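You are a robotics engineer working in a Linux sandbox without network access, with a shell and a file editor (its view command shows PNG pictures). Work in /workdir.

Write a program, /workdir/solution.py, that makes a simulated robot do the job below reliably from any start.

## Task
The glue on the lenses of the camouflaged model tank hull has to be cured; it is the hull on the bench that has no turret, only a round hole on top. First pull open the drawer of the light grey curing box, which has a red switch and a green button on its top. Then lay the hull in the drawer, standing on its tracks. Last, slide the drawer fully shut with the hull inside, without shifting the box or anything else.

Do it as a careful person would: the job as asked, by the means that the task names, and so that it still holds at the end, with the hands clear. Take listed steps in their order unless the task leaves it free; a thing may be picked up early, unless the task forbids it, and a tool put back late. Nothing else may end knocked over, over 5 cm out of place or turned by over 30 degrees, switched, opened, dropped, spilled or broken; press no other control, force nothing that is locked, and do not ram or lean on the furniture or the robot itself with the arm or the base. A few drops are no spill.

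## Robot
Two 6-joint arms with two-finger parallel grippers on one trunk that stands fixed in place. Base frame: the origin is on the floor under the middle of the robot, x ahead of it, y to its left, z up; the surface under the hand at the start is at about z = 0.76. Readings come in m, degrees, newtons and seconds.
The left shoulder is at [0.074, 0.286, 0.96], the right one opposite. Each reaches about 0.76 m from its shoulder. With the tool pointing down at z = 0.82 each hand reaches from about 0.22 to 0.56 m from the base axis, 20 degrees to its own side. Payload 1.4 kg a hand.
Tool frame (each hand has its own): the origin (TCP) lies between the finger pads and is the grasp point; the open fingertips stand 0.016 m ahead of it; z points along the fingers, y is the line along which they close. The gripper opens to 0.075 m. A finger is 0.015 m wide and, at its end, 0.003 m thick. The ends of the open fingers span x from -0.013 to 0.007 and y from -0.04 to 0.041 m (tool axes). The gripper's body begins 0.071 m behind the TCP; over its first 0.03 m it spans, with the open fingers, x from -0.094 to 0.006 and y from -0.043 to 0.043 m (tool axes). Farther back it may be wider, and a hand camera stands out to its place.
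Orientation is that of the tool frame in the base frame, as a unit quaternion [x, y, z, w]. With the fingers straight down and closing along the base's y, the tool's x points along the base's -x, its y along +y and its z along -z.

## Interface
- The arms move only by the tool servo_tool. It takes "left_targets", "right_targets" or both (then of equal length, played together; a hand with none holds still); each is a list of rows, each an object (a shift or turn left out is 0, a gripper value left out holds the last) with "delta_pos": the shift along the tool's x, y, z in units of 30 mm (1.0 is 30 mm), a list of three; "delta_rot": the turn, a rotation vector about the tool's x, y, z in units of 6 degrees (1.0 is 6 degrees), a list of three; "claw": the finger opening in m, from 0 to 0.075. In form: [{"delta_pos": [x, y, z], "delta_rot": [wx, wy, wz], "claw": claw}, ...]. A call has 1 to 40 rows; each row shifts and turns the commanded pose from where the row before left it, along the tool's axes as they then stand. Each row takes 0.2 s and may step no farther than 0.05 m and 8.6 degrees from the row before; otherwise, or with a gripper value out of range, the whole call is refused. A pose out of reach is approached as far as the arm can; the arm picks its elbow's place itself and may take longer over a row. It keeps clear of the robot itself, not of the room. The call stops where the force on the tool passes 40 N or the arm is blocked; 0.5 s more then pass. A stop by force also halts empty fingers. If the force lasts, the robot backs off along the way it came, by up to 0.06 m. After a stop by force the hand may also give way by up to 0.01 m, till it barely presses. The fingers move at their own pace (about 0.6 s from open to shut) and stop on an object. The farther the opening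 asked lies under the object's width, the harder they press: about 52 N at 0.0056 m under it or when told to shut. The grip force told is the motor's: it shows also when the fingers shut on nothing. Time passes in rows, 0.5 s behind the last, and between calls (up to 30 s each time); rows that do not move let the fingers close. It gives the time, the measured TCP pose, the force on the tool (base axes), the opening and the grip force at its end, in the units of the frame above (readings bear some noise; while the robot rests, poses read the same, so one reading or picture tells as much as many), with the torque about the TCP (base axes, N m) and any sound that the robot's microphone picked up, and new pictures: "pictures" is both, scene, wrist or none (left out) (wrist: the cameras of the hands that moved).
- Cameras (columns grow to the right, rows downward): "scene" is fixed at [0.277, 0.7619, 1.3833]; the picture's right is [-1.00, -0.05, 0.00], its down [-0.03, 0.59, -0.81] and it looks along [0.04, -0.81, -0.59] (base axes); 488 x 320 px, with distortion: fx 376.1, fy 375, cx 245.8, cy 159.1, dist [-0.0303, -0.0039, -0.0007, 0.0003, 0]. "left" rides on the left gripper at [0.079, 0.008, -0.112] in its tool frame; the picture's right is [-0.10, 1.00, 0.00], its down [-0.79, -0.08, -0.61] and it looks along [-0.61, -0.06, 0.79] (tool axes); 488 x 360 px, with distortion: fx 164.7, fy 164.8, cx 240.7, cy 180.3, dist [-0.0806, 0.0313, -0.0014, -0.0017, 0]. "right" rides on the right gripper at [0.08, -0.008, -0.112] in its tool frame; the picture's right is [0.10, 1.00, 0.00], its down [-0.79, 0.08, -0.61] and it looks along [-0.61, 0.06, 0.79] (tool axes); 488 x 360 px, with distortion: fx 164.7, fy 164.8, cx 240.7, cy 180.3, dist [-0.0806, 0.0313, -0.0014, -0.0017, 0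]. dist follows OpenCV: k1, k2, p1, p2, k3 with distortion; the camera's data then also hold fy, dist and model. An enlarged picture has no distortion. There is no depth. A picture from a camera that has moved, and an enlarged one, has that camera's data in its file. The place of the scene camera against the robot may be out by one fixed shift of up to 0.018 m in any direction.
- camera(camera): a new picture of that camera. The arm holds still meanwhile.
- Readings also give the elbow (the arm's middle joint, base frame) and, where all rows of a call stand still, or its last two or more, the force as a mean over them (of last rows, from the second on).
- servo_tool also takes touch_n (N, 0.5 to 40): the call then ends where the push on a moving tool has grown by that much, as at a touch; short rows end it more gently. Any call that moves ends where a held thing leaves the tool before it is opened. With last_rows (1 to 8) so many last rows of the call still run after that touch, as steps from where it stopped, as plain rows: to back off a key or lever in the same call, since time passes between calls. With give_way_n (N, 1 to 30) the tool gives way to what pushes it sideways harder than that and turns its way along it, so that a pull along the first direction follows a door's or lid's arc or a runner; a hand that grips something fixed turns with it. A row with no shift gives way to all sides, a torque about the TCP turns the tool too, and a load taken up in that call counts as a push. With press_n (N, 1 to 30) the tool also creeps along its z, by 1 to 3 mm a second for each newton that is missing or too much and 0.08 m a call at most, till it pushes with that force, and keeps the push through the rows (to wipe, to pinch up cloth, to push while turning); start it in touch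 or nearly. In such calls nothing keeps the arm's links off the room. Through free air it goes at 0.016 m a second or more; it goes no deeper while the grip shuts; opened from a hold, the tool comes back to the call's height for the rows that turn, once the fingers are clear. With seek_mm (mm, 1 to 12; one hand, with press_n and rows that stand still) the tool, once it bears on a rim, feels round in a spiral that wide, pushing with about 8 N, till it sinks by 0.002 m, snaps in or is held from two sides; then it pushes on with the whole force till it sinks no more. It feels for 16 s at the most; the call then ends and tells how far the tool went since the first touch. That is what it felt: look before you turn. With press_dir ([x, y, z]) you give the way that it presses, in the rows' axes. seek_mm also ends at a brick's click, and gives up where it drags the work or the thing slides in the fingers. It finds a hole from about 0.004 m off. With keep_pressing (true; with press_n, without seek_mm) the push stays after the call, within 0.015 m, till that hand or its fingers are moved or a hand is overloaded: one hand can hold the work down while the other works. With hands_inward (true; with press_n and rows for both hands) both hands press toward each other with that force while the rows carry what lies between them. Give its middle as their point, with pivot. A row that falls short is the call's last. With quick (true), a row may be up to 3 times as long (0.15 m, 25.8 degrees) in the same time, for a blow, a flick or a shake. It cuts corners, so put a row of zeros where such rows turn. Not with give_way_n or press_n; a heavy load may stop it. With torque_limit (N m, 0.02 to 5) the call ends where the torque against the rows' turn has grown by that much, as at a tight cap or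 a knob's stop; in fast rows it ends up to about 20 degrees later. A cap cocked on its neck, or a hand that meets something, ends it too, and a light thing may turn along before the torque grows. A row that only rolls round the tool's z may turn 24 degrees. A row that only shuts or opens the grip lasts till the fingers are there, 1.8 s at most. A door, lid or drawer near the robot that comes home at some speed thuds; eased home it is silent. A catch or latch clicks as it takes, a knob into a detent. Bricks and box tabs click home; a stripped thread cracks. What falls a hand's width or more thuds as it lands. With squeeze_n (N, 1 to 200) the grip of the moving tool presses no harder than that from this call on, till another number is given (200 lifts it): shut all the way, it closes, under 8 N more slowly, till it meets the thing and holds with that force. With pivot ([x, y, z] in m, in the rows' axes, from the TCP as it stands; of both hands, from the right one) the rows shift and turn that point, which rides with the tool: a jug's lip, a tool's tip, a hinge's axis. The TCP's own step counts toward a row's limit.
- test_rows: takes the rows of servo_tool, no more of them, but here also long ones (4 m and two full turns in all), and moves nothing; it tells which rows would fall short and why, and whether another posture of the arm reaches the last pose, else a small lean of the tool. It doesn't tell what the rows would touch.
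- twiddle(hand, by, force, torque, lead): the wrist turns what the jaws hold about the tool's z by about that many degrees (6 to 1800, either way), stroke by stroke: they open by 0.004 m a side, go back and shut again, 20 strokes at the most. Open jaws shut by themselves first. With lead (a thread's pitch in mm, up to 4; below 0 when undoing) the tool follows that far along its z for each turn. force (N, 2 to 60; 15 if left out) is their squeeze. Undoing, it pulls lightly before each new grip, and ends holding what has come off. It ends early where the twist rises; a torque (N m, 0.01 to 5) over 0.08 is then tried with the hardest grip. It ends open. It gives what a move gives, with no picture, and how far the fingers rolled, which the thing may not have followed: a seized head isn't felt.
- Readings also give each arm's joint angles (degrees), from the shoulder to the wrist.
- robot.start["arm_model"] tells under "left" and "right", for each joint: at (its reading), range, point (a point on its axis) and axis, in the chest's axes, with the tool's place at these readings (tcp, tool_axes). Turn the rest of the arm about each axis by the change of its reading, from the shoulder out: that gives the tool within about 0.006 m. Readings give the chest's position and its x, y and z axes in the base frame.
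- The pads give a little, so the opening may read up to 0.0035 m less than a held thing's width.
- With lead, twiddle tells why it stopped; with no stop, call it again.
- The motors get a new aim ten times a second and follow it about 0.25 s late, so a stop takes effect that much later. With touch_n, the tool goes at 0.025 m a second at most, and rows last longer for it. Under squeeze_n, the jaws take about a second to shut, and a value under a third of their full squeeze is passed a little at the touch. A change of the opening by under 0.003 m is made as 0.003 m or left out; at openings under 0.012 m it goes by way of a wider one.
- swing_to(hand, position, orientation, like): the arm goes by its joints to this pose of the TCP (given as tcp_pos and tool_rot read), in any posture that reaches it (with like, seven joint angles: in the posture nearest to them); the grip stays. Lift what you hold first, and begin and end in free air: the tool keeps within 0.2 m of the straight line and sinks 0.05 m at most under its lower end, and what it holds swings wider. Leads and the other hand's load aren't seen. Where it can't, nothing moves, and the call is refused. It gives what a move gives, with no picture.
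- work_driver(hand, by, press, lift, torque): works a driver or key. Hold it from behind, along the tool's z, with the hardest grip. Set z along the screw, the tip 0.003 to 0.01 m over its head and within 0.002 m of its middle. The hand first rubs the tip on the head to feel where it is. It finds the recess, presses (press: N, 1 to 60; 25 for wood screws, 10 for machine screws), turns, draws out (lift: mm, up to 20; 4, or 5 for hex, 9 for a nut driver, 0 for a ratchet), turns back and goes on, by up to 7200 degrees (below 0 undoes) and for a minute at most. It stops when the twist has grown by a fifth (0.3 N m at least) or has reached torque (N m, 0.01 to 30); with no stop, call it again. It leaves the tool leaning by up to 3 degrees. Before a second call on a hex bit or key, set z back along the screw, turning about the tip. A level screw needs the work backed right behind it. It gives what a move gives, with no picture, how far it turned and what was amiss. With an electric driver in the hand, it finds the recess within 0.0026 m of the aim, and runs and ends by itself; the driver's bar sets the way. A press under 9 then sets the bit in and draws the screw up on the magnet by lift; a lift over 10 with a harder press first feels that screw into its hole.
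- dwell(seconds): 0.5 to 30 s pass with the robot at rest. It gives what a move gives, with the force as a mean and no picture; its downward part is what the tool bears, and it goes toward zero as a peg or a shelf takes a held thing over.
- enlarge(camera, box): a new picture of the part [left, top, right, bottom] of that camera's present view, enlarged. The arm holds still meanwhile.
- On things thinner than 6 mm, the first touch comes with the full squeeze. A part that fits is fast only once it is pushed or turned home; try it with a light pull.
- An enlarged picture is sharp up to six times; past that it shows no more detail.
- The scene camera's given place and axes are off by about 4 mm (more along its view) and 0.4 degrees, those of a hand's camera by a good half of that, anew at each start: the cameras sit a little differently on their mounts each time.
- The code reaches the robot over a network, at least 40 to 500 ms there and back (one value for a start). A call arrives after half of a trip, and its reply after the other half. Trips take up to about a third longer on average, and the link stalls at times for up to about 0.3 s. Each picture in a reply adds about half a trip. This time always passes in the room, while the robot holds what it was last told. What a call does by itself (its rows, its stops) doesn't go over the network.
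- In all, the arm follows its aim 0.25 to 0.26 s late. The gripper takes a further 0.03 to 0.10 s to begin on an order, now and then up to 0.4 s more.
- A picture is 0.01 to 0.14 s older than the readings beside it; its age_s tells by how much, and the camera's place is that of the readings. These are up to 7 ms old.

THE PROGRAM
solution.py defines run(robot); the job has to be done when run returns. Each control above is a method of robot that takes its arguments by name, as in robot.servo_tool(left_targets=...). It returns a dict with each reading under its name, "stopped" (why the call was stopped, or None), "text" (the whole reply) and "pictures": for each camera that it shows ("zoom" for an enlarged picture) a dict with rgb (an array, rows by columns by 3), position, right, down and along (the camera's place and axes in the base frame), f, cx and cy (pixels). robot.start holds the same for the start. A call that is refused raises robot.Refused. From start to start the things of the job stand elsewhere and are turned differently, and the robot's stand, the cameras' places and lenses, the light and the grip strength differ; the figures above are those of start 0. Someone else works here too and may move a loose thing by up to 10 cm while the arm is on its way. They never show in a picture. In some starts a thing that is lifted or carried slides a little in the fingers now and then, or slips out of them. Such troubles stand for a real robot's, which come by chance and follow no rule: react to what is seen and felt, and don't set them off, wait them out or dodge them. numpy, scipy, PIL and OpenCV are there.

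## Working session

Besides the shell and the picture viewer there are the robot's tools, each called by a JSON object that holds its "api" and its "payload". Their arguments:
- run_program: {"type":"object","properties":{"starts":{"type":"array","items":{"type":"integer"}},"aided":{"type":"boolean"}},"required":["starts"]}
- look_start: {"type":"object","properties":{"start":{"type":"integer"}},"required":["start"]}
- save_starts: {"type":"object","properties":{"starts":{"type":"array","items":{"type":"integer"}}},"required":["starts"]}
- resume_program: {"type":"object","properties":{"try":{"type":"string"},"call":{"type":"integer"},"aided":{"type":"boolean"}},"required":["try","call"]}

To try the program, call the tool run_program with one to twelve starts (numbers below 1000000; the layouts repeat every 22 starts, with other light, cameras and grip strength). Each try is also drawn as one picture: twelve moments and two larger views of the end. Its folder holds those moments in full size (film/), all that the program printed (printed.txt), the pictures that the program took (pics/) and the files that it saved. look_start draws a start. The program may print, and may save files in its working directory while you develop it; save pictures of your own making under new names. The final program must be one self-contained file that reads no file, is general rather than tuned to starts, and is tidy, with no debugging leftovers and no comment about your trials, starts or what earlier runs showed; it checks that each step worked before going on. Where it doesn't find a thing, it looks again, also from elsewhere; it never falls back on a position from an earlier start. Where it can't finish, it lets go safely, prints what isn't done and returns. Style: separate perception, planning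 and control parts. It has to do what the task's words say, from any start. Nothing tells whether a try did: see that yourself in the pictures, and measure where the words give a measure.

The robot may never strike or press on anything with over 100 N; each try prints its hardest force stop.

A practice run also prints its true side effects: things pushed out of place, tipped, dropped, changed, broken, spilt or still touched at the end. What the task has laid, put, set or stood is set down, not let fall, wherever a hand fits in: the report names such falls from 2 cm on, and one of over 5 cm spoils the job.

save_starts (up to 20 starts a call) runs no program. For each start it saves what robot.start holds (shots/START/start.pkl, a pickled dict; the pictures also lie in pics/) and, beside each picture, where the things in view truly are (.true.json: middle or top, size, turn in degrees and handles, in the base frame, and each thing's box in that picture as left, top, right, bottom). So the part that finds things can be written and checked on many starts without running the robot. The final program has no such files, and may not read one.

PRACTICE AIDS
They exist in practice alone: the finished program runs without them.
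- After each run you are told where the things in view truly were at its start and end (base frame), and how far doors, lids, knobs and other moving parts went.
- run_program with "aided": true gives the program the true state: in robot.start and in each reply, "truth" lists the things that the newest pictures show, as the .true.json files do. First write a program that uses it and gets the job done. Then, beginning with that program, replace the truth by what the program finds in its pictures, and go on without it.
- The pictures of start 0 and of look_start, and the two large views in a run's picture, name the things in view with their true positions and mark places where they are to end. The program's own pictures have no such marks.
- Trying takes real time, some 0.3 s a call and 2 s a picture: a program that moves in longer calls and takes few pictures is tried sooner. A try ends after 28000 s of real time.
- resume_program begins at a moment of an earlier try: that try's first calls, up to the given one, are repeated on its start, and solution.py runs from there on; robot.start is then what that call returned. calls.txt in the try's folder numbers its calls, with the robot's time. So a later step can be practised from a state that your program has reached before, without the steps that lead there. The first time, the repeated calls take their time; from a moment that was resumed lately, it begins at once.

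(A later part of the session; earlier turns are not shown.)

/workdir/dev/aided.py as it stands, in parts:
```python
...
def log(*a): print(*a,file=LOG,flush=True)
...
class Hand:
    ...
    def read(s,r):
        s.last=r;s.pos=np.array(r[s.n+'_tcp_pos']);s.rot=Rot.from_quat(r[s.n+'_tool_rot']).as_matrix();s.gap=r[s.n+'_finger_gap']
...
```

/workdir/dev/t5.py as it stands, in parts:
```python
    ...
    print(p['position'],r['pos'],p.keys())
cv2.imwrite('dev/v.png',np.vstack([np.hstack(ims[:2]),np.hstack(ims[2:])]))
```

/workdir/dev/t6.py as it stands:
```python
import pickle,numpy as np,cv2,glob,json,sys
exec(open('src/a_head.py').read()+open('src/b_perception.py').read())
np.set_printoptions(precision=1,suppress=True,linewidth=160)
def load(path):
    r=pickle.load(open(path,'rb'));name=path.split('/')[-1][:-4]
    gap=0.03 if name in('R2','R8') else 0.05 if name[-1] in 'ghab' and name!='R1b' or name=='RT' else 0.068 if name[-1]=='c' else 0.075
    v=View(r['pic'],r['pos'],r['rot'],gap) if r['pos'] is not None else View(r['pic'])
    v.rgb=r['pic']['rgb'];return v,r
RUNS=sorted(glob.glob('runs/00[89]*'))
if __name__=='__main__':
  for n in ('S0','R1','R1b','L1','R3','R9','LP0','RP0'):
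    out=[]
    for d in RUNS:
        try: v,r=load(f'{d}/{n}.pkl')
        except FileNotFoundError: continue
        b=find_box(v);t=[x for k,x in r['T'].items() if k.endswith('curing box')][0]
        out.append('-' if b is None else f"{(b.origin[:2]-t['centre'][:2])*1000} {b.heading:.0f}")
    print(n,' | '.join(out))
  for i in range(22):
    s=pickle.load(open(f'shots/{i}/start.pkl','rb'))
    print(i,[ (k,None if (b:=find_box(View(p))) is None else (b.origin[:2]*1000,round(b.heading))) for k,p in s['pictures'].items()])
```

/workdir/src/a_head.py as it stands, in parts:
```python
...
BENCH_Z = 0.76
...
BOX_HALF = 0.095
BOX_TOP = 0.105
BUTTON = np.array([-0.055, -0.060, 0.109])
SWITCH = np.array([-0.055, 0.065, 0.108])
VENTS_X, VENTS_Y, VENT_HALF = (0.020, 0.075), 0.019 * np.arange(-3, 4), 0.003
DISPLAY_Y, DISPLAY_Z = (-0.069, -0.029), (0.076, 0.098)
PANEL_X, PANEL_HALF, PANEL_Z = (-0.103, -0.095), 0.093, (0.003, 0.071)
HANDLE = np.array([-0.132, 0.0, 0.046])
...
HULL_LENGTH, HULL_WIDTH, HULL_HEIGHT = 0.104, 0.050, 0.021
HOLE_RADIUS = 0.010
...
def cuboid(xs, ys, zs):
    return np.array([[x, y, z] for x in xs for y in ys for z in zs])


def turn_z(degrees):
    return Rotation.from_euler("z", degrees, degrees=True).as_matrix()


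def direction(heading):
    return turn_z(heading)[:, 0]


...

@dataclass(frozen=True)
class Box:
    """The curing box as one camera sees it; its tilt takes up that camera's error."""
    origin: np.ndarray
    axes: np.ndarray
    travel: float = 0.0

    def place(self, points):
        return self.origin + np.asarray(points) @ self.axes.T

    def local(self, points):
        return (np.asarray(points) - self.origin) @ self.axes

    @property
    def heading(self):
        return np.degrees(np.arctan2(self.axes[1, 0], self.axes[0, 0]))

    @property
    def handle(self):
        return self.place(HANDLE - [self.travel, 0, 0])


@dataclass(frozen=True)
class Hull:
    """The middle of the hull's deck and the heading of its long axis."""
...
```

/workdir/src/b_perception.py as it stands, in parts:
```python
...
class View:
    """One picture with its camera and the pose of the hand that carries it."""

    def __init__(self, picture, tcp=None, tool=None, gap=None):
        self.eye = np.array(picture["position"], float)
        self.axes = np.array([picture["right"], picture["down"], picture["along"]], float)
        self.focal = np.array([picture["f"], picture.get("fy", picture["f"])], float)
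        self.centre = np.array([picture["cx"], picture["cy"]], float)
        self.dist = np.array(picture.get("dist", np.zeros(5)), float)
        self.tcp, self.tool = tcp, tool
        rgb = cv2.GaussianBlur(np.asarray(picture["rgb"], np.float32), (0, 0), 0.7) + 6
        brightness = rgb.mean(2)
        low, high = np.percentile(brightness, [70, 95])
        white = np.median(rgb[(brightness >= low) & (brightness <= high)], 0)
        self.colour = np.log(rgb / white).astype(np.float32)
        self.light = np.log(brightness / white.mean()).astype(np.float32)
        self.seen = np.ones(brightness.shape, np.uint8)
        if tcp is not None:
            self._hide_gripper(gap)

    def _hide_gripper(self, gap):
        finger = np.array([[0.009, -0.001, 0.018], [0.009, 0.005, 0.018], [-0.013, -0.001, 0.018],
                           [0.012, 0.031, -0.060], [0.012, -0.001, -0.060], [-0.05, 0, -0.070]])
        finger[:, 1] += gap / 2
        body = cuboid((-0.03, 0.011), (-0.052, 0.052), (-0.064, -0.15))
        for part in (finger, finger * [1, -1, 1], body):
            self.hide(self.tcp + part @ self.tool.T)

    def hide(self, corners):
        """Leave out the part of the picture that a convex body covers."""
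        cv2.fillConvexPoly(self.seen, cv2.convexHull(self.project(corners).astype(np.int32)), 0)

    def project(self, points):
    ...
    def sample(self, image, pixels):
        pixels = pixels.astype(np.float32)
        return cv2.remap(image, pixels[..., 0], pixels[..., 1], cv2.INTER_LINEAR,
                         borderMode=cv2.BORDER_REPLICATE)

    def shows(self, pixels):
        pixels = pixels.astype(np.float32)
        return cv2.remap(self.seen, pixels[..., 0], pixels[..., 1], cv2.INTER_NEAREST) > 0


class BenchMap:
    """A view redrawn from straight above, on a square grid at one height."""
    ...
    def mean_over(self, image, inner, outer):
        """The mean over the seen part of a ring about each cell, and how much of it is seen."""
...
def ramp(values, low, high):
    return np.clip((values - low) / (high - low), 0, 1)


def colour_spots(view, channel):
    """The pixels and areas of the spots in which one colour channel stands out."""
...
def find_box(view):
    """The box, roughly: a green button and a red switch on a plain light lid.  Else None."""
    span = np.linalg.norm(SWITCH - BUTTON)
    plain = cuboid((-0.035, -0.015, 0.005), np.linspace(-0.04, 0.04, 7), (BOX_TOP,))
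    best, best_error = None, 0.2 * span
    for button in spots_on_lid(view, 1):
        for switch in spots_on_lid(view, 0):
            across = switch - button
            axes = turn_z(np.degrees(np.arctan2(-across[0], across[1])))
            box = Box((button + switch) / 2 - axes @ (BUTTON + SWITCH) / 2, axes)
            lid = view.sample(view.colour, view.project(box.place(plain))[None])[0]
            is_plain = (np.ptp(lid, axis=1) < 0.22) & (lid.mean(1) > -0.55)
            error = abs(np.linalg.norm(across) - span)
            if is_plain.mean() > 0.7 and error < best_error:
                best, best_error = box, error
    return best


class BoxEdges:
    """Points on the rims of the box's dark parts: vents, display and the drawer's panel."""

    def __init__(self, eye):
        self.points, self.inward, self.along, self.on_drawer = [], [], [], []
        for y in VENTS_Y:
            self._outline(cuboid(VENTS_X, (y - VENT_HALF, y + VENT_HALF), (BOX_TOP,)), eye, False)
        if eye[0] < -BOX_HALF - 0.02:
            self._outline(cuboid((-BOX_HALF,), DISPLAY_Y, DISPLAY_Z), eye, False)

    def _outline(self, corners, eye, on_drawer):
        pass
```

```bash
cd /workdir; python - <<'E'
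import pickle
r=pickle.load(open('runs/009_start1/R1.pkl','rb'))
for k,v in r['T'].items(): print(k,v.get('centre'),v.get('size'))
E
```

```text
curing box drawer [0.549, -0.18, 0.782] None
model tank hull [0.432, 0.377, 0.771] [0.05, 0.104, 0.022]
clear backing film [0.338, 0.054, 0.76] None
black tweezers [0.277, 0.128, 0.764] [0.14, 0.004, 0.009]
curing box start button [0.545, -0.24, 0.867] None
black tweezers leaf [0.272, 0.12, 0.764] None
model road wheel [0.427, 0.222, 0.762] [0.009, 0.009, 0.004]
glue needle [0.379, 0.209, 0.795] [0.004, 0.003, 0.035]
holographic foil sheet [0.395, 0.109, 0.76] None
used foil sheet [0.41, 0.038, 0.76] None
curing box power switch [0.545, -0.115, 0.866] None
taped glue stand [0.377, 0.211, 0.779] [0.079, 0.04, 0.038]
small parts tin [0.43, 0.184, 0.769] [0.056, 0.056, 0.018]
curing box cord [0.417, -0.374, 0.775] None
curing box [0.6, -0.18, 0.812] [0.19, 0.19, 0.105]
foil snippet [0.465, 0.238, 0.76] None
foil offcut [0.508, 0.251, 0.76] None
fume fan cord [0.515, -0.407, 0.779] None
model stowage box [0.455, 0.28, 0.761] [0.008, 0.004, 0.003]
rolled tape scrap [0.412, 0.216, 0.762] [0.02, 0.004, 0.004]
model hatch [0.424, 0.189, 0.765] [0.007, 0.007, 0.002]
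```

```bash
cd /workdir; sed -i "s/t=\[x for k,x in r\['T'\].items() if k.endswith('curing box')\]\[0\]/t=truebox(d)/" dev/t6.py; sed -i "s/^RUNS=/def truebox(d): return pickle.load(open(d+'\/R1.pkl','rb'))['T']['curing box']\nRUNS=/" dev/t6.py; python dev/t6.py
```

```text
S0 [-12.8   9.4] -0 | [-4.9 -6.6] 0 | [ 0.9 -5.9] 0 | - | [-12.4   4.3] -0 | [-11.2  -7.2] -0 | [ -7.5 -28.4] -1 | [  1.3 -21.3] -0 | [ 6.9 -0.4] 0
R1 [-63.7   2.8] 5 | [22.7  2.8] 3 | [ 9.5 10.6] 7 | [-15.2 -11.3] 0 | [-9.5 -2.9] -4 | [-11.7   8.2] 8 | [-4.6  0.2] 2 | [-8.9 -2.3] 2 | [-2.5  3.7] -0
R1b [-39.   -3.3] 3 | [19.6  4.4] 2 | [3.3 6.9] 6 | [-13.8  -4.3] 1 | [-8.8 -6. ] -7 | [-4.7  5.3] 7 | [-4.1  0.5] 1 | [-9.6 -2.4] 2 | [-2.5  2.8] -1
L1 [ 57.7 -50.5] -1 | - | [-16.3  78.1] 4 | [ 5.6 -9. ] -0 | [-41.5  25.7] -6 | [-49.6  19.4] -2 | [-38.9   5.2] -4 | - | [ 79.2 -21.4] 5
R3 - | - | - | - | - | - | - | - | -
R9 [-37.6  -3.6] 3 | [20.5  6.7] 2 | [-13.6  -5. ] 0 | [-8.9 -6.2] -7 | [-4.4  6.2] 7 | [-1.7  1.8] 1 | [-9.  -1.7] 1 | [-2.   5.3] 0
LP0 - | - | - | - | - | - | - | - | -
RP0 - | - | - | - | - | - | - | -
0 [('scene', (array([ 663.4, -252. ]), 0)), ('right', (array([ 628.5, -225. ]), 4)), ('left', None)]
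1 [('scene', (array([ 595.2, -186.4]), 0)), ('right', None), ('left', None)]
2 [('scene', (array([ 642.5, -258.4]), -1)), ('right', None), ('left', (array([ 629.5, -246. ]), -2))]
3 [('scene', (array([ 596.4, -188.3]), 0)), ('right', (array([ 592.5, -210.1]), 2)), ('left', None)]
4 [('scene', (array([ 687.4, -270.6]), 0)), ('right', None), ('left', None)]
5 [('scene', (array([ 601.6, -249.9]), 0)), ('right', None), ('left', None)]
6 [('scene', (array([ 656.5, -213.8]), 0)), ('right', None), ('left', None)]
7 [('scene', (array([ 705.2, -219.9]), 0)), ('right', None), ('left', None)]
8 [('scene', (array([ 652.2, -215.8]), 0)), ('right', None), ('left', None)]
9 [('scene', (array([ 606.8, -230.5]), 0)), ('right', (array([ 593.7, -242.3]), 1)), ('left', None)]
10 [('scene', (array([ 594. , -212.4]), 1)), ('right', None), ('left', None)]
11 [('scene', (array([ 700.9, -235.9]), 0)), ('right', None), ('left', None)]
12 [('scene', (array([ 703.1, -243.7]), -1)), ('right', None), ('left', None)]
13 [('scene', None), ('right', None), ('left', None)]
14 [('scene', (array([ 584., -206.]), -1)), ('right', (array([ 594.3, -235.4]), 4)), ('left', None)]
15 [('scene', (array([ 648.8, -229.6]), -1)), ('right', None), ('left', None)]
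16 [('scene', (array([ 603.8, -236.8]), 0)), ('right', None), ('left', None)]
17 [('scene', (array([ 710.5, -274.2]), 0)), ('right', None), ('left', None)]
18 [('scene', (array([ 637.8, -175.2]), 0)), ('right', None), ('left', None)]
19 [('scene', (array([ 689. , -236.2]), 0)), ('right', None), ('left', (array([ 653. , -213.8]), -2))]
20 [('scene', (array([ 608.1, -175.8]), 0)), ('right', (array([ 603.1, -189.2]), -1)), ('left', None)]
21 [('scene', (array([ 652.6, -239. ]), 0)), ('right', None), ('left', None)]
```

```bash
cd /workdir; python - <<'E'
s=open('src/b_perception.py').read()
s=s[:s.index('class BoxEdges')]
s+='''class BoxFitter:
    """Fits the box and its drawer's travel to the rims of its dark parts and to its controls.

    The unknowns are a shift, a turn about the hand's TCP and the travel.
    """

    PANEL = cuboid(PANEL_X, (-PANEL_HALF, PANEL_HALF), PANEL_Z)
    DISPLAY = cuboid((-BOX_HALF,), DISPLAY_Y, DISPLAY_Z)
    VENTS = [cuboid(VENTS_X, (y - VENT_HALF, y + VENT_HALF), (BOX_TOP,)) for y in VENTS_Y]
    SPREAD = np.array([0.03, 0.03, 0.008, 0.07, 0.07, 0.12, 0.01])

    def __init__(self, view, guess):
        self.view = view
        self.level = Box(np.append(guess.origin[:2], BENCH_Z), turn_z(guess.heading), guess.travel)
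        self.spots = [[pixel for pixel, _ in colour_spots(view, channel)] for channel in (1, 0)]

    def box(self, change):
        turn = Rotation.from_rotvec(change[3:6]).as_matrix()
        origin = self.view.tcp + turn @ (self.level.origin + change[:3] - self.view.tcp)
        return Box(origin, turn @ self.level.axes, self.level.travel + change[6])

    def pixels(self, change, points, rides):
        box = self.box(change)
        return self.view.project(box.place(points - np.outer(rides, [box.travel, 0, 0])))

    def rims(self, change):
        """Points round each dark part, which of them ride on the drawer, and outward normals."""
        parts = [(self.PANEL, 1)] + [(vent, 0) for vent in self.VENTS]
        if self.box(change).local(self.view.eye)[0] < -BOX_HALF - 0.02:
            parts.append((self.DISPLAY, 0))
        points, ahead, rides = [], [], []
        for corners, riding in parts:
            outline = self.pixels(change, corners, [riding] * len(corners)).astype(np.float32)
            ring = corners[cv2.convexHull(outline, returnPoints=False).ravel()]
            for start, end in zip(ring, np.roll(ring, -1, 0)):
                count = int(np.linalg.norm(end - start) / (0.006 if riding else 0.012)) + 1
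                for share in (np.arange(count) + 0.5) / count:
                    points.append(start + share * (end - start))
                    ahead.append(points[-1] + 0.01 * (end - start))
                    rides.append(riding)
        points, rides = np.array(points), np.array(rides)
        pixels = self.pixels(change, points, rides)
        along = self.pixels(change, np.array(ahead), rides) - pixels
        normals = along[:, ::-1] * [1, -1] / (np.linalg.norm(along, axis=1, keepdims=True) + 1e-9)
        seen = self.view.shows(np.stack([pixels - 3 * normals, pixels + 3 * normals])).all(0)
        return points[seen], rides[seen], normals[seen]

    def edges(self, pixels, normals, reach):
        """How far along each normal the picture turns from dark to light, and how clearly."""
        steps = np.arange(-reach - 1, reach + 1.1, 0.5)
        line = pixels[:, None] + steps[:, None] * normals[:, None]
        light = self.view.sample(self.view.light, line)
        seen = self.view.shows(line)
        rise = (light[:, 4:] - light[:, :-4]) * (seen[:, 4:] & seen[:, :-4])
        best = np.argmax(rise * (1 - 0.4 * (steps[2:-2] / reach) ** 2), 1)
        return steps[2:-2][best], ramp(rise.max(1), 0.05, 0.25)

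    def controls(self, change, reach):
        """The button and the switch, each paired with the nearest spot of its colour."""
        for point, spots in zip((BUTTON, SWITCH), self.spots):
            pixel = self.pixels(change, point[None], [0])[0]
            near = min(spots, key=lambda spot: np.linalg.norm(spot - pixel), default=None)
            if near is not None and np.linalg.norm(near - pixel) < 3 * reach:
                yield point, near

    def refine(self, change):
        """The fit nearest to a first guess, its score, and the share of the panel that agrees."""
        for reach in (10, 10, 7, 5, 3, 3, 2):
            points, rides, normals = self.rims(change)
            if rides.sum() < 12:
                return change, -np.inf, 0.0
            pixels = self.pixels(change, points, rides)
            offsets, weights = self.edges(pixels, normals, reach)
            agree = weights * (np.abs(offsets) <= 1.5)
            score, panel = agree.sum(), agree[rides == 1].mean()
            goals = pixels + offsets[:, None] * normals
            for point, spot in self.controls(change, reach):
                score += 10
                points, rides = np.vstack([points, point, point]), np.append(rides, [0, 0])
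                normals, goals = np.vstack([normals, np.eye(2)]), np.vstack([goals, spot, spot])
                weights = np.append(weights, [reach, reach])

            def misses(trial):
                return ((self.pixels(trial, points, rides) - goals) * normals).sum(1)

            change = self._solve(misses, change, weights, reach / 3)
        return change, score - np.sum((change / self.SPREAD) ** 2), panel

    def _solve(self, misses, change, weights, scale):
        """Robust Gauss-Newton steps, held toward the level guess."""
        now = misses(change)
        slope = np.stack([(misses(change + step) - now) / 1e-3
                          for step in np.diag(1e-3 * self.SPREAD)], 1)
        step = np.zeros(len(change))
        for _ in range(4):
            weighted = slope.T * weights / (1 + ((now + slope @ step) / scale) ** 2) / scale ** 2
            step = -np.linalg.solve(weighted @ slope + 4 * np.eye(len(change)),
                                    weighted @ now + 4 * change / self.SPREAD)
        return change + step * self.SPREAD


def fit_box(view, guess):
    """The box as this hand's camera sees it, near a guess; None if the picture disagrees."""
    fitter = BoxFitter(view, guess)
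    starts = [np.array([x, y, 0, *tilt, 0, 0]) for x in (-0.012, 0, 0.012) for y in (-0.012, 0, 0.012)
              for tilt in ((0, 0), (0.06, 0), (-0.06, 0), (0, 0.06), (0, -0.06))]
    change, score, panel = max(map(fitter.refine, starts), key=lambda fit: fit[1])
    fit_box.last = (change, score, panel, fitter)
    return fitter.box(change) if panel > 0.5 else None


'''
open('src/b_perception.py','w').write(s)
E
cat > dev/t7.py <<'E'
import sys,time;sys.path.insert(0,'dev')
from t6 import *
def draw(v,tag):
    ch,sc,pn,f=fit_box.last
    im=cv2.resize(v.rgb[...,::-1],None,fx=2,fy=2);im[cv2.resize(v.seen,None,fx=2,fy=2)==0]//=2
    pts,rd,nm=f.rims(ch);px=f.pixels(ch,pts,rd)
    for p in px: cv2.circle(im,tuple((p*2+.5).astype(int)),1,(0,0,255),-1)
    b=f.box(ch)
    for y in np.linspace(-0.04,0.04,9): cv2.circle(im,tuple((v.project(b.handle+b.axes[:,1]*y)*2+.5).astype(int)),2,(255,0,255),-1)
    for P in (BUTTON,SWITCH): cv2.circle(im,tuple((v.project(b.place(P))*2+.5).astype(int)),2,(255,0,0),-1)
    cv2.putText(im,tag,(5,20),0,.7,(0,255,255),2)
    return im
if __name__=='__main__':
  ims=[]
  for n in sys.argv[1].split(','):
    for d in RUNS:
        try: v,r=load(f'{d}/{n}.pkl')
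        except FileNotFoundError: continue
        t=truebox(d);tr=r['T']['curing box drawer']['now']
        g=(find_box(v) if n in('R1','R1b','R9') else None) or Box(np.array([*t['centre'][:2],.76]),np.eye(3),tr)
        if n in('RT','RSa','RSb'): v.hide(v.tcp+cuboid((-.06,.06),(-.028,.028),(-.01,.02))@v.tool.T)
        t0=time.time();b=fit_box(v,g);ch,sc,pn,f=fit_box.last;b=f.box(ch)
        h=np.array([t['centre'][0]-0.132-tr,t['centre'][1],0.806])
        print(n,d[5:],'handle err',(b.handle-h)*1000,'rot',np.degrees(ch[3:6]),'head %.1f travel err %.1f score %.0f panel %.2f  %.1fs'%(b.heading,(b.travel-tr)*1000,sc,pn,time.time()-t0))
        ims.append(draw(v,n+d[8:])[:540])
  ims=ims[:int(sys.argv[2])] 
  while len(ims)%2: ims.append(ims[0]*0)
  cv2.imwrite('dev/v.png',np.vstack([np.hstack(ims[i:i+2]) for i in range(0,len(ims),2)]))
E
python dev/t7.py R2,R1b,R8,RT 4
```

```text
R2 008_start4 handle err [  1.4  -1.5 -10.7] rot [-1.1  4.9  1.3] head 1.3 travel err 0.8 score 172 panel 0.93  1.5s
R2 009_start1 handle err [5.4 6.1 0.3] rot [-0.1 -3.1  0.6] head 0.6 travel err 0.4 score 146 panel 0.93  1.5s
R2 009_start11 handle err [3.  4.2 3.1] rot [-1.1 -0.6  3.1] head 3.2 travel err 0.4 score 150 panel 0.95  1.4s
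R2 009_start13 handle err [ 1.5 -4.9 -5.5] rot [-1.1  0.8 -1.1] head -1.1 travel err 2.1 score 151 panel 0.90  1.4s
R2 009_start18 handle err [-3.4 -3.7 -3.8] rot [ 2.5  1.  -3.4] head -3.3 travel err 0.6 score 146 panel 0.82  1.4s
R2 009_start19 handle err [ 3.5  1.3 -1.3] rot [-1.2  0.2  3.2] head 3.2 travel err 0.5 score 152 panel 0.90  1.5s
R2 009_start2 handle err [ 1.6  3.9 -4.6] rot [0.3 0.5 0.8] head 0.8 travel err 0.6 score 157 panel 0.91  1.4s
R2 009_start5 handle err [ 0.7  0.5 -7.8] rot [-0.2  1.1  0.2] head 0.2 travel err 2.2 score 156 panel 0.87  1.0s
R2 009_start9 handle err [-0.2  2.4 -8.1] rot [ 1.3 -0.5 -0. ] head -0.1 travel err 2.4 score 150 panel 0.82  1.1s
R1b 008_start4 handle err [-10.4  -8.2 -16.8] rot [-1.2  4.9 -1.9] head 0.9 travel err -0.9 score 184 panel 0.82  1.6s
R1b 009_start1 handle err [15.2  2.3  0.7] rot [-0.5 -3.4 -1.6] head 0.4 travel err 0.7 score 190 panel 0.81  1.3s
R1b 009_start11 handle err [ 3.  -2.9  0.7] rot [-1.5 -0.9 -3.5] head 2.5 travel err -0.5 score 191 panel 0.82  1.1s
R1b 009_start13 handle err [ 0.  -4.2 -9.6] rot [-0.7  0.9 -2.3] head -1.2 travel err 1.4 score 189 panel 0.82  1.0s
R1b 009_start18 handle err [-0.3  6.3 -4.1] rot [2.9 0.4 3.9] head -2.6 travel err -0.1 score 190 panel 0.82  1.1s
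R1b 009_start19 handle err [ 3.3 -7.2 -4.4] rot [-2.4  0.2 -4.5] head 2.5 travel err 0.5 score 191 panel 0.83  1.2s
R1b 009_start2 handle err [ 5.8 -1.2 -5. ] rot [-0.3  0.5 -0.5] head 0.4 travel err -0.5 score 191 panel 0.82  1.1s
R1b 009_start5 handle err [ 4.2 -4.4 -9.9] rot [-0.8  0.2 -2. ] head -0.3 travel err 2.0 score 190 panel 0.82  1.0s
R1b 009_start9 handle err [ 8.   3.2 -9.4] rot [ 0.3 -1.2  0.1] head -0.5 travel err 2.4 score 185 panel 0.80  1.0s
R8 008_start4 handle err [-8.9 -3.  -7.1] rot [-0.4  6.1  1.6] head 1.6 travel err 13.1 score 84 panel 0.67  1.0s
R8 009_start1 handle err [  5.1  10.2 -15. ] rot [-0.  -7.6  0.5] head 0.5 travel err 7.2 score 55 panel 0.82  1.4s
R8 009_start13 handle err [  3.   -5.1 -20.1] rot [-1.4 -3.2 -1. ] head -1.0 travel err 6.4 score 61 panel 0.83  1.6s
R8 009_start18 handle err [-6.2 -0.9 -6.1] rot [ 2.   0.9 -3.1] head -3.1 travel err 4.3 score 62 panel 0.80  1.2s
R8 009_start19 handle err [  3.5  -0.8 -18.5] rot [-1.  -4.   3.3] head 3.4 travel err 6.3 score 62 panel 0.85  1.6s
R8 009_start2 handle err [ 0.2  2.9 -6.9] rot [0.3 0.3 0.9] head 0.9 travel err 4.3 score 67 panel 0.80  1.2s
R8 009_start5 handle err [ 1.5  0.2 -8.5] rot [-0.2  1.1  0.3] head 0.3 travel err 4.7 score 64 panel 0.70  1.3s
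R8 009_start9 handle err [-1.1  3.9 -9.7] rot [ 1.3 -0.2  0.1] head 0.1 travel err 4.9 score 65 panel 0.81  1.2s
RT 008_start4 handle err [-2.5 -6.7  1.6] rot [-1.   4.6  1.2] head 1.2 travel err 2.1 score 136 panel 0.93  1.0s
RT 009_start1 handle err [ 5.9  5.  -8.2] rot [-0.2 -3.1  0.8] head 0.8 travel err 0.7 score 107 panel 0.92  0.9s
RT 009_start13 handle err [-0.1 -4.3 -1. ] rot [-1.4  1.1 -1. ] head -1.0 travel err 1.1 score 120 panel 0.95  0.9s
RT 009_start18 handle err [-4.7  4.3 -2. ] rot [ 1.8  0.8 -3.7] head -3.7 travel err 1.0 score 110 panel 0.93  1.0s
RT 009_start19 handle err [ 3.  -6.1 -1.6] rot [-0.7  0.   3. ] head 3.0 travel err 1.2 score 122 panel 0.96  0.9s
RT 009_start2 handle err [ 1.3  1.3 -3.7] rot [0.4 0.4 0.3] head 0.3 travel err 0.5 score 117 panel 0.97  1.0s
RT 009_start5 handle err [-0.7 -0.1 -2.1] rot [-0.3  1.5 -0.1] head -0.1 travel err 0.4 score 120 panel 0.91  0.9s
RT 009_start9 handle err [-0.8  3.1 -6. ] rot [ 1.1 -0.  -0.5] head -0.5 travel err 1.0 score 113 panel 0.89  0.9s
```

View /workdir/dev/v.png

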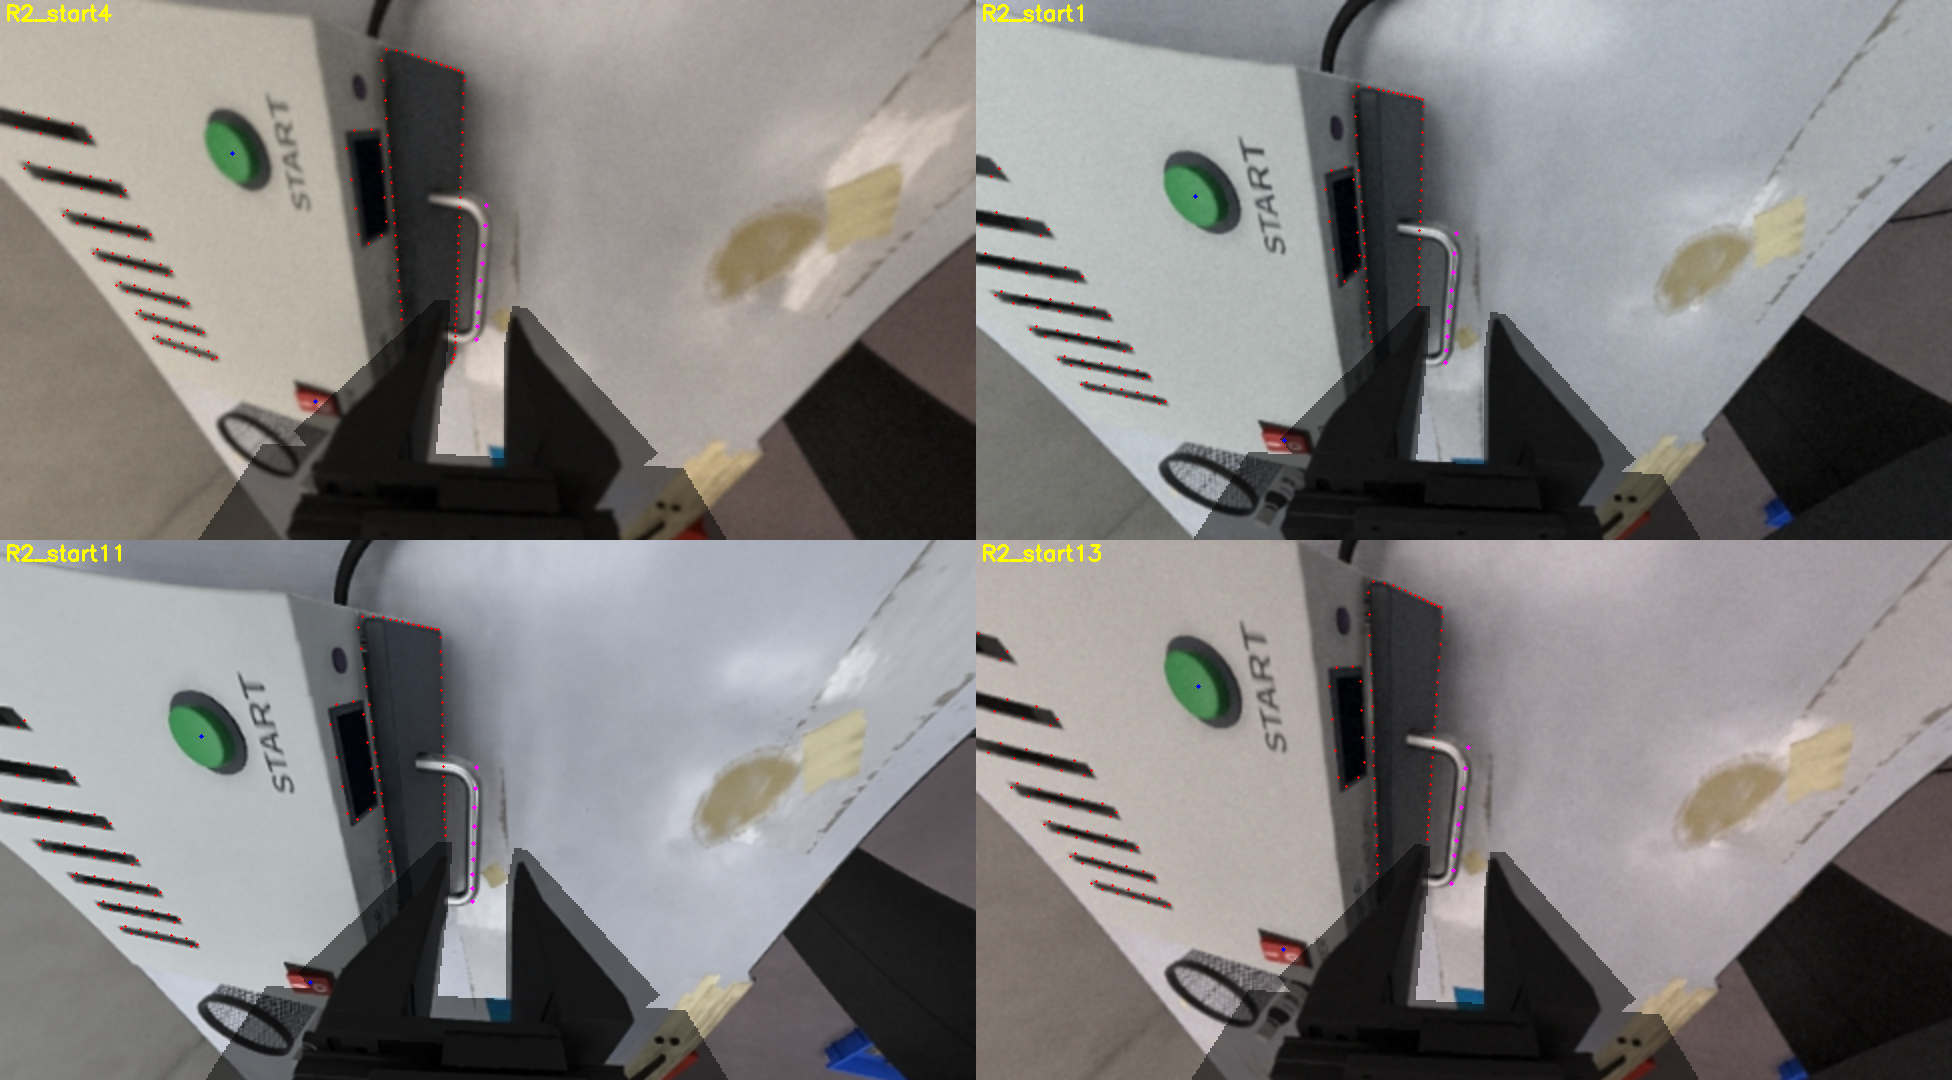

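```bash
cd /workdir; python - <<'E'
s=open('src/a_head.py').read()
a=s.index('@dataclass(frozen=True)\nclass Box');b=s.index('@dataclass(frozen=True)\nclass Hull')
s=s[:a]+'''@dataclass(frozen=True)
class Box:
    """The curing box: its origin, the heading from its front to its back, the drawer's travel."""
    origin: np.ndarray
    heading: float
    travel: float = 0.0

    def place(self, points):
        return self.origin + np.asarray(points) @ turn_z(self.heading).T

    def local(self, points):
        return (np.asarray(points) - self.origin) @ turn_z(self.heading)

    @property
    def outward(self):
        return -direction(self.heading)

    @property
    def handle(self):
        return self.place(HANDLE) + self.travel * self.outward


'''+s[b:]
s=s.replace('''def turn_z(degrees):
    return Rotation.from_euler("z", degrees, degrees=True).as_matrix()
''','''def turn_z(degrees):
    cos, sin = np.cos(np.radians(degrees)), np.sin(np.radians(degrees))
    return np.array([[cos, -sin, 0], [sin, cos, 0], [0, 0, 1]])
''')
open('src/a_head.py','w').write(s)
s=open('src/b_perception.py').read()
s=s.replace('''    """One picture with its camera and the pose of the hand that carries it."""

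    def __init__(self, picture, tcp=None, tool=None, gap=None):
        self.eye = np.array(picture["position"], float)
        self.axes = np.array([picture["right"], picture["down"], picture["along"]], float)
''','''    """One picture with its camera; for a hand's camera, set right by that hand's known tilt."""

    def __init__(self, picture, hand=None):
        self.eye = np.array(picture["position"], float)
        self.axes = np.array([picture["right"], picture["down"], picture["along"]], float)
''').replace('''        self.tcp, self.tool = tcp, tool
''','').replace('''        if tcp is not None:
            self._hide_gripper(gap)
''','''        if hand is not None:
            self.tcp, self.tool = hand.position, hand.attitude
            self.eye = self.tcp + hand.tilt @ (self.eye - self.tcp)
            self.axes = self.axes @ hand.tilt.T
            self._hide_gripper(hand.gap)
''')
s=s.replace('''            axes = turn_z(np.degrees(np.arctan2(-across[0], across[1])))
            box = Box((button + switch) / 2 - axes @ (BUTTON + SWITCH) / 2, axes)
''','''            heading = np.degrees(np.arctan2(-across[0], across[1]))
            box = Box((button + switch - turn_z(heading) @ (BUTTON + SWITCH)) / 2, heading)
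''')
a=s.index('    The unknowns are a shift');b=s.index('    def rims(')
s=s[:a]+'''    The unknowns are the box's shift (3), the hand's tilt (2), the box's turn and the travel.
    """

    PANEL = cuboid(PANEL_X, (-PANEL_HALF, PANEL_HALF), PANEL_Z)
    DISPLAY = cuboid((-BOX_HALF,), DISPLAY_Y, DISPLAY_Z)
    VENTS = [cuboid(VENTS_X, (y - VENT_HALF, y + VENT_HALF), (BOX_TOP,)) for y in VENTS_Y]
    ROUGH = np.array([0.04, 0.04, 0.01, 0.07, 0.07, 0.12, 0.01])
    CLOSE = np.array([0.01, 0.01, 0.004, 0.008, 0.008, 0.03, 0.015])

    def __init__(self, view, guess, spread):
        self.view, self.guess, self.spread = view, guess, spread
        self.spots = [[pixel for pixel, _ in colour_spots(view, channel)] for channel in (1, 0)]

    def box(self, change):
        pivot = self.view.tcp
        turn = np.degrees(change[5])
        origin = pivot + turn_z(turn) @ (self.guess.origin + change[:3] - pivot)
        return Box(origin, self.guess.heading + turn, self.guess.travel + change[6])

    @staticmethod
    def tilt(change):
        return Rotation.from_rotvec([change[3], change[4], 0]).as_matrix()

    def pixels(self, change, points, rides):
        box, pivot = self.box(change), self.view.tcp
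        points = box.place(points - np.outer(rides, [box.travel, 0, 0]))
        return self.view.project(pivot + (points - pivot) @ self.tilt(change))

'''+s[b:]
s=s.replace('self.SPREAD','self.spread').replace("held toward the level guess","held toward the guess")
s=s[:s.index('def fit_box')]+'''def fit_box(view, guess, rough=False):
    """The box near a guess and the hand's further tilt; None if the picture disagrees."""
    fitter = BoxFitter(view, guess, BoxFitter.ROUGH if rough else BoxFitter.CLOSE)
    shifts = (-0.012, 0, 0.012)
    tilts = ((0, 0), (0.06, 0), (-0.06, 0), (0, 0.06), (0, -0.06)) if rough else ((0, 0),)
    starts = [np.array([x, y, 0, *tilt, 0, travel]) for x in shifts for y in shifts
              for tilt in tilts for travel in ((0,) if rough else shifts)]
    change, score, panel = max(map(fitter.refine, starts), key=lambda fit: fit[1])
    fit_box.last = (change, score, panel, fitter)
    return (fitter.box(change), fitter.tilt(change)) if panel > 0.5 else None


def khaki(chart):
    """How much each cell looks like the hull's paint: yellowish and darker than the bench."""
    yellow = chart.colour[..., :2].mean(2) - chart.colour[..., 2]
    red = chart.colour[..., 0] - chart.colour[..., 1]
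    return ramp(yellow, 0.07, 0.17) * ramp(-chart.light, 0.12, 0.32) * (1 - ramp(red, 0.25, 0.4))


def hull_outline(top, axis, eye):
    """The outline of a hull as seen from eye, drawn at the height of its deck."""
    corners = cuboid((-HULL_LENGTH / 2, HULL_LENGTH / 2), (-HULL_WIDTH / 2, HULL_WIDTH / 2),
                     (-0.004, -0.75 * HULL_HEIGHT))
    rays = top + corners @ turn_z(axis).T - eye
    return (eye + rays * (top[2] - eye[2]) / rays[:, 2:])[:, :2]


def fit_hull(view, hole):
    """The hull that best covers the khaki patch round a hole, and how well it matches (0 to 1)."""
    chart = BenchMap(view, hole, 0.09, 0.001)
    paint = khaki(chart)
    paint[np.linalg.norm(chart.points - hole, axis=2) < HOLE_RADIUS + 0.002] = 1

    def cover(hull):
        cells = (hull_outline(hull.top, hull.axis, view.eye) - chart.points[0, 0, :2]) / chart.cell
        mask = np.zeros(paint.shape, np.uint8)
        cv2.fillConvexPoly(mask, cv2.convexHull((16 * cells[:, ::-1]).astype(np.int32)), 1, shift=4)
        return mask

    def gain(hull):
        return np.sum((paint - 0.5)[(cover(hull) > 0) & chart.seen])

    best = max((Hull(hole, axis) for axis in range(0, 180, 6)), key=gain)
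    for _ in range(2):
        steps = np.arange(-0.008, 0.0085, 0.001)
        best = max((replace(best, top=hole + step * direction(best.axis)) for step in steps), key=gain)
        best = max((replace(best, axis=best.axis + turn) for turn in range(-5, 6)), key=gain)
    mask = cover(best)
    inside = (mask > 0) & chart.seen
    around = (cv2.dilate(mask, np.ones((25, 25), np.uint8)) > 0) & (mask == 0) & chart.seen
    if inside.sum() < 0.5 * mask.sum() or not around.any():
        return best, 0.0
    return best, paint[inside].mean() - paint[around].mean()


def hole_middle(view, near):
    """The middle of the dark disc at a point, or None if the dark patch there is no such disc."""
    chart = BenchMap(view, near, 2.4 * HOLE_RADIUS, 0.0005)
    radius = np.linalg.norm(chart.points - near, axis=2) / HOLE_RADIUS
    level = (np.median(chart.light[radius < 0.7]) + np.median(chart.light[abs(radius - 1.6) < 0.3])) / 2
    dark = cv2.morphologyEx((chart.light < level).astype(np.uint8), cv2.MORPH_OPEN, np.ones((7, 7), np.uint8))
    outlines = cv2.findContours(dark, cv2.RETR_EXTERNAL, cv2.CHAIN_APPROX_NONE)[0]
    for outline in outlines:
        if cv2.pointPolygonTest(cv2.convexHull(outline), (len(dark) / 2, len(dark) / 2), False) > 0:
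            (column, row), sizes, _ = cv2.minAreaRect(outline)
            sizes = np.array(sizes) * chart.cell / (2 * HOLE_RADIUS)
            hole_middle.last = sizes
            if sizes.min() > 0.6 and sizes.max() < 1.6:
                return chart.points[0, 0] + chart.cell * np.array([row, column, 0])
    return None


def find_hull(view, middle, half):
    """The hull within a square whose middle is at the height of its deck; else None.

    It is told from other things by the dark round hole in its khaki deck.
    """
    chart = BenchMap(view, middle, half, 0.002)
    disc, disc_seen = chart.mean_over(chart.light, 0, 0.8 * HOLE_RADIUS)
    ring, _ = chart.mean_over(chart.light, 1.3 * HOLE_RADIUS, 2 * HOLE_RADIUS)
    paint, _ = chart.mean_over(khaki(chart), 1.3 * HOLE_RADIUS, 2 * HOLE_RADIUS)
    contrast = (ring - disc) * (paint > 0.5) * (disc_seen > 0.8)
    peaks = np.argwhere((contrast > 0.3) & (contrast == cv2.dilate(contrast, np.ones((15, 15)))))
    fits = []
    find_hull.log = []
    for peak in sorted(map(tuple, peaks), key=lambda peak: -contrast[peak])[:6]:
        hole_middle.last = None
        hole = hole_middle(view, chart.points[peak])
        if hole is not None:
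            fits.append(fit_hull(view, hole))
        find_hull.log.append((chart.points[peak], contrast[peak], hole_middle.last, None if hole is None else fits[-1][1]))
    hull, match = max(fits, key=lambda fit: fit[1], default=(None, 0))
    return hull if match > 0.45 else None


'''
open('src/b_perception.py','w').write(s)
s=open('dev/t6.py').read()
s=s.replace("v=View(r['pic'],r['pos'],r['rot'],gap)","v=View(r['pic'],NS(position=r['pos'],attitude=tilt@r['rot'],gap=gap,tilt=tilt))").replace('def load(path):','from types import SimpleNamespace as NS\ndef load(path,tilt=np.eye(3)):')
open('dev/t6.py','w').write(s)
E
cat > dev/t7.py <<'E'
import sys,time;sys.path.insert(0,'dev')
from t6 import *
def draw(v,tag):
    ch,sc,pn,f=fit_box.last
    im=cv2.resize(v.rgb[...,::-1],None,fx=2,fy=2);im[cv2.resize(v.seen,None,fx=2,fy=2)==0]//=2
    pts,rd,nm=f.rims(ch);px=f.pixels(ch,pts,rd)
    for p in px: cv2.circle(im,tuple((p*2+.5).astype(int)),1,(0,0,255),-1)
    for p in f.pixels(ch,np.array([HANDLE+[0,y,0] for y in np.linspace(-0.04,0.04,9)]),[1]*9): cv2.circle(im,tuple((p*2+.5).astype(int)),2,(255,0,255),-1)
    for p in f.pixels(ch,np.array([BUTTON,SWITCH]),[0,0]): cv2.circle(im,tuple((p*2+.5).astype(int)),2,(255,0,0),-1)
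    cv2.putText(im,tag,(5,20),0,.7,(0,255,255),2)
    return im
if __name__=='__main__':
  ims=[]
  for d in RUNS:
    tilt=np.eye(3);b=None
    for n in 'R1b R2 RT RSc R8 R9'.split():
        try: v,r=load(f'{d}/{n}.pkl',tilt)
        except FileNotFoundError: continue
        t=truebox(d);tr=r['T']['curing box drawer']['now']
        g=find_box(v) if b is None else replace(b,travel=0.14 if n=='RT' else 0 if n=='R9' else b.travel)
        if n in('RT','RSa','RSb'): v.hide(v.tcp+cuboid((-.06,.06),(-.028,.028),(-.01,.02))@v.tool.T)
        t0=time.time();fit_box(v,g,b is None);ch,sc,pn,f=fit_box.last;b=f.box(ch);tilt=f.tilt(ch)@tilt
        h=np.array([t['centre'][0]-0.132-tr,t['centre'][1],0.806])
        print(d[8:],n,'handle err',(b.handle-h)*1000,'tilt',Rotation.from_matrix(tilt).as_rotvec(degrees=True)[:2],'head %.1f travel err %.1f score %.0f panel %.2f  %.1fs'%(b.heading,(b.travel-tr)*1000,sc,pn,time.time()-t0))
        if n in sys.argv[1].split(','): ims.append(draw(v,n+d[8:])[:540])
  ims=ims[:int(sys.argv[2])] 
  while len(ims)%2: ims.append(ims[0]*0)
  cv2.imwrite('dev/v.png',np.vstack([np.hstack(ims[i:i+2]) for i in range(0,len(ims),2)]))
E
python dev/t7.py R8,RSc 4
```

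```text
_start4 R1b handle err [  2.5  -5.1 -14.7] tilt [ 1.2 -4.8] head 1.0 travel err -0.6 score 186 panel 0.83  1.2s
_start4 R2 handle err [ 6.4 -0.4 -9.9] tilt [ 1.2 -4.8] head 1.4 travel err 0.8 score 173 panel 0.93  0.7s
_start4 RT handle err [ 4.6 -5.  -7.2] tilt [ 1.1 -4.6] head 1.3 travel err 2.8 score 138 panel 0.93  0.9s
_start4 RSc handle err [ 3.4 -3.8 -7.9] tilt [ 1.2 -4.5] head 2.0 travel err 1.4 score 81 panel 0.90  0.9s
_start4 R8 handle err [ -1.4  -2.2 -11.6] tilt [ 1.2 -5. ] head 1.6 travel err 13.2 score 92 panel 0.74  0.9s
_start4 R9 handle err [  2.7  -5.  -14.9] tilt [ 1.1 -4.9] head 0.9 travel err 0.4 score 189 panel 0.82  0.9s
_start1 R1b handle err [ 6.5  3.7 -1.7] tilt [0.5 3.5] head 0.4 travel err 0.7 score 190 panel 0.81  1.2s
_start1 R2 handle err [ 2.6  6.5 -0.8] tilt [0.4 3.3] head 0.4 travel err 0.5 score 147 panel 0.93  0.7s
_start1 RT handle err [ 0.9  5.4 -3.2] tilt [0.3 3.2] head 0.7 travel err 0.7 score 108 panel 0.94  0.6s
_start1 RSc handle err [-1.1  4.  -4.8] tilt [0.1 3.3] head 1.3 travel err 1.1 score 92 panel 0.76  0.6s
_start1 R8 handle err [ 1.7  9.7 -3.8] tilt [-0.1  3.6] head 0.6 travel err 4.0 score 53 panel 0.65  0.6s
_start1 R9 handle err [ 6.8  3.  -1.9] tilt [0.1 3.6] head 0.7 travel err 1.0 score 190 panel 0.82  0.7s
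_start11 R1b handle err [0.7 1.3 0.3] tilt [1.6 0.9] head 2.4 travel err -0.5 score 191 panel 0.82  1.1s
_start11 R2 handle err [2.6 5.6 2.8] tilt [1.4 0.8] head 2.8 travel err 0.4 score 146 panel 0.94  0.7s
_start13 R1b handle err [ 2.7 -2.6 -9. ] tilt [ 0.6 -0.9] head -1.1 travel err 1.0 score 190 panel 0.81  1.1s
_start13 R2 handle err [ 2.3 -4.2 -5.6] tilt [ 0.9 -0.8] head -1.0 travel err 2.2 score 151 panel 0.90  0.7s
_start13 RT handle err [ 0.5 -2.8 -4.5] tilt [ 1.  -0.8] head -0.9 travel err 2.6 score 120 panel 0.95  0.7s
_start13 RSc handle err [34.9  6.4 -8.2] tilt [ 0.7 -0.6] head -2.0 travel err -29.0 score 69 panel 0.51  0.7s
_start13 R8 handle err [60.4  4.6 -9.6] tilt [ 0.9 -0.7] head -2.0 travel err -44.9 score 52 panel 0.49  0.7s
_start13 R9 handle err [ 3.5 -1.4 -8.4] tilt [ 1.  -0.9] head -1.2 travel err 0.3 score 187 panel 0.80  0.7s
_start18 R1b handle err [ 0.8 -1.2 -4.1] tilt [-2.9 -0.4] head -2.5 travel err -0.2 score 190 panel 0.82  1.2s
_start18 R2 handle err [17.6 -7.5 -6.9] tilt [-2.8  0. ] head -3.2 travel err -18.3 score 147 panel 0.81  0.7s
_start18 RT handle err [-6.3  0.3 -6. ] tilt [-2.5 -0.1] head -3.5 travel err 3.9 score 110 panel 0.95  0.6s
_start18 RSc handle err [-5.6  1.2 -4.1] tilt [-2.2 -0.1] head -3.8 travel err 3.3 score 68 panel 0.90  0.6s
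_start18 R8 handle err [-5.3 -3.  -7.1] tilt [-2.1 -0.5] head -3.1 travel err 3.7 score 61 panel 0.80  0.7s
_start18 R9 handle err [ 1.4  0.2 -3.8] tilt [-2.4 -0.4] head -2.9 travel err -0.2 score 184 panel 0.82  0.7s
_start19 R1b handle err [ 3.9 -0.8 -4.7] tilt [ 2.5 -0.2] head 2.4 travel err 0.6 score 191 panel 0.82  1.2s
_start19 R2 handle err [ 3.6  3.1 -1.2] tilt [ 1.9 -0.1] head 2.9 travel err 0.5 score 150 panel 0.90  0.7s
_start19 RT handle err [ 3.5 -3.9 -1.3] tilt [ 1.5 -0. ] head 2.9 travel err 0.4 score 121 panel 0.96  0.6s
_start19 RSc handle err [ 3.2 -4.5 -1.1] tilt [ 1.1 -0. ] head 3.1 travel err 1.1 score 72 panel 0.83  0.8s
_start19 R8 handle err [ 2.8  0.5 -4. ] tilt [1.2 0. ] head 3.4 travel err 4.7 score 60 panel 0.65  0.8s
_start19 R9 handle err [ 3.3 -3.4 -4.3] tilt [ 1.5 -0. ] head 2.9 travel err 0.6 score 188 panel 0.81  0.7s
_start2 R1b handle err [ 7.4 -0.5 -4.8] tilt [ 0.3 -0.5] head 0.4 travel err -0.5 score 191 panel 0.82  1.1s
_start2 R2 handle err [ 1.9  3.8 -4.4] tilt [-0.1 -0.4] head 0.7 travel err 0.5 score 156 panel 0.91  0.7s
_start2 RT handle err [ 2.   0.9 -4.3] tilt [-0.2 -0.4] head 0.2 travel err 0.4 score 117 panel 0.96  0.6s
_start2 RSc handle err [ 1.6  0.8 -3.9] tilt [-0.3 -0.3] head 0.2 travel err 0.4 score 72 panel 0.87  0.6s
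_start2 R8 handle err [ 0.5  2.8 -6.5] tilt [-0.3 -0.4] head 0.8 travel err 3.8 score 67 panel 0.79  0.6s
_start2 R9 handle err [ 7.5 -1.7 -4.5] tilt [-0.1 -0.3] head 0.7 travel err -0.1 score 190 panel 0.82  0.7s
_start5 R1b handle err [  4.9  -2.6 -10. ] tilt [ 0.7 -0.2] head -0.3 travel err 2.2 score 190 panel 0.82  1.2s
_start5 R2 handle err [ 1.7  1.  -9.2] tilt [ 0.6 -0.5] head 0.0 travel err 2.6 score 154 panel 0.86  0.7s
_start5 RT handle err [-1.   0.3 -7.9] tilt [ 0.5 -0.7] head -0.1 travel err 3.1 score 124 panel 0.95  0.6s
_start5 RSc handle err [-0.8  1.1 -7.1] tilt [ 0.5 -0.8] head 0.3 travel err 3.4 score 88 panel 0.90  0.7s
_start5 R8 handle err [ 2.6  0.6 -8.9] tilt [ 0.4 -0.9] head 0.2 travel err 4.4 score 66 panel 0.70  0.6s
_start5 R9 handle err [ 6.2 -1.8 -7.2] tilt [ 0.5 -0.8] head 0.1 travel err 0.2 score 191 panel 0.82  0.7s
_start9 R1b handle err [  4.7   2.3 -10.4] tilt [-0.3  1.3] head -0.4 travel err 2.6 score 185 panel 0.80  1.2s
_start9 R2 handle err [ -0.7   1.8 -10. ] tilt [-0.7  1.1] head -0.3 travel err 2.8 score 148 panel 0.81  0.6s
_start9 RT handle err [-4.   1.7 -9.3] tilt [-0.8  1. ] head -0.5 travel err 4.1 score 113 panel 0.88  0.6s
_start9 RSc handle err [-5.5  1.4 -9.6] tilt [-0.9  1. ] head -0.1 travel err 5.8 score 80 panel 0.81  0.6s
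_start9 R8 handle err [ -1.4   3.1 -11.2] tilt [-0.9  0.8] head -0.1 travel err 4.0 score 67 panel 0.80  0.7s
_start9 R9 handle err [ 6.4  2.1 -8.2] tilt [-0.8  0.8] head 0.1 travel err 1.0 score 188 panel 0.81  1.1s
```

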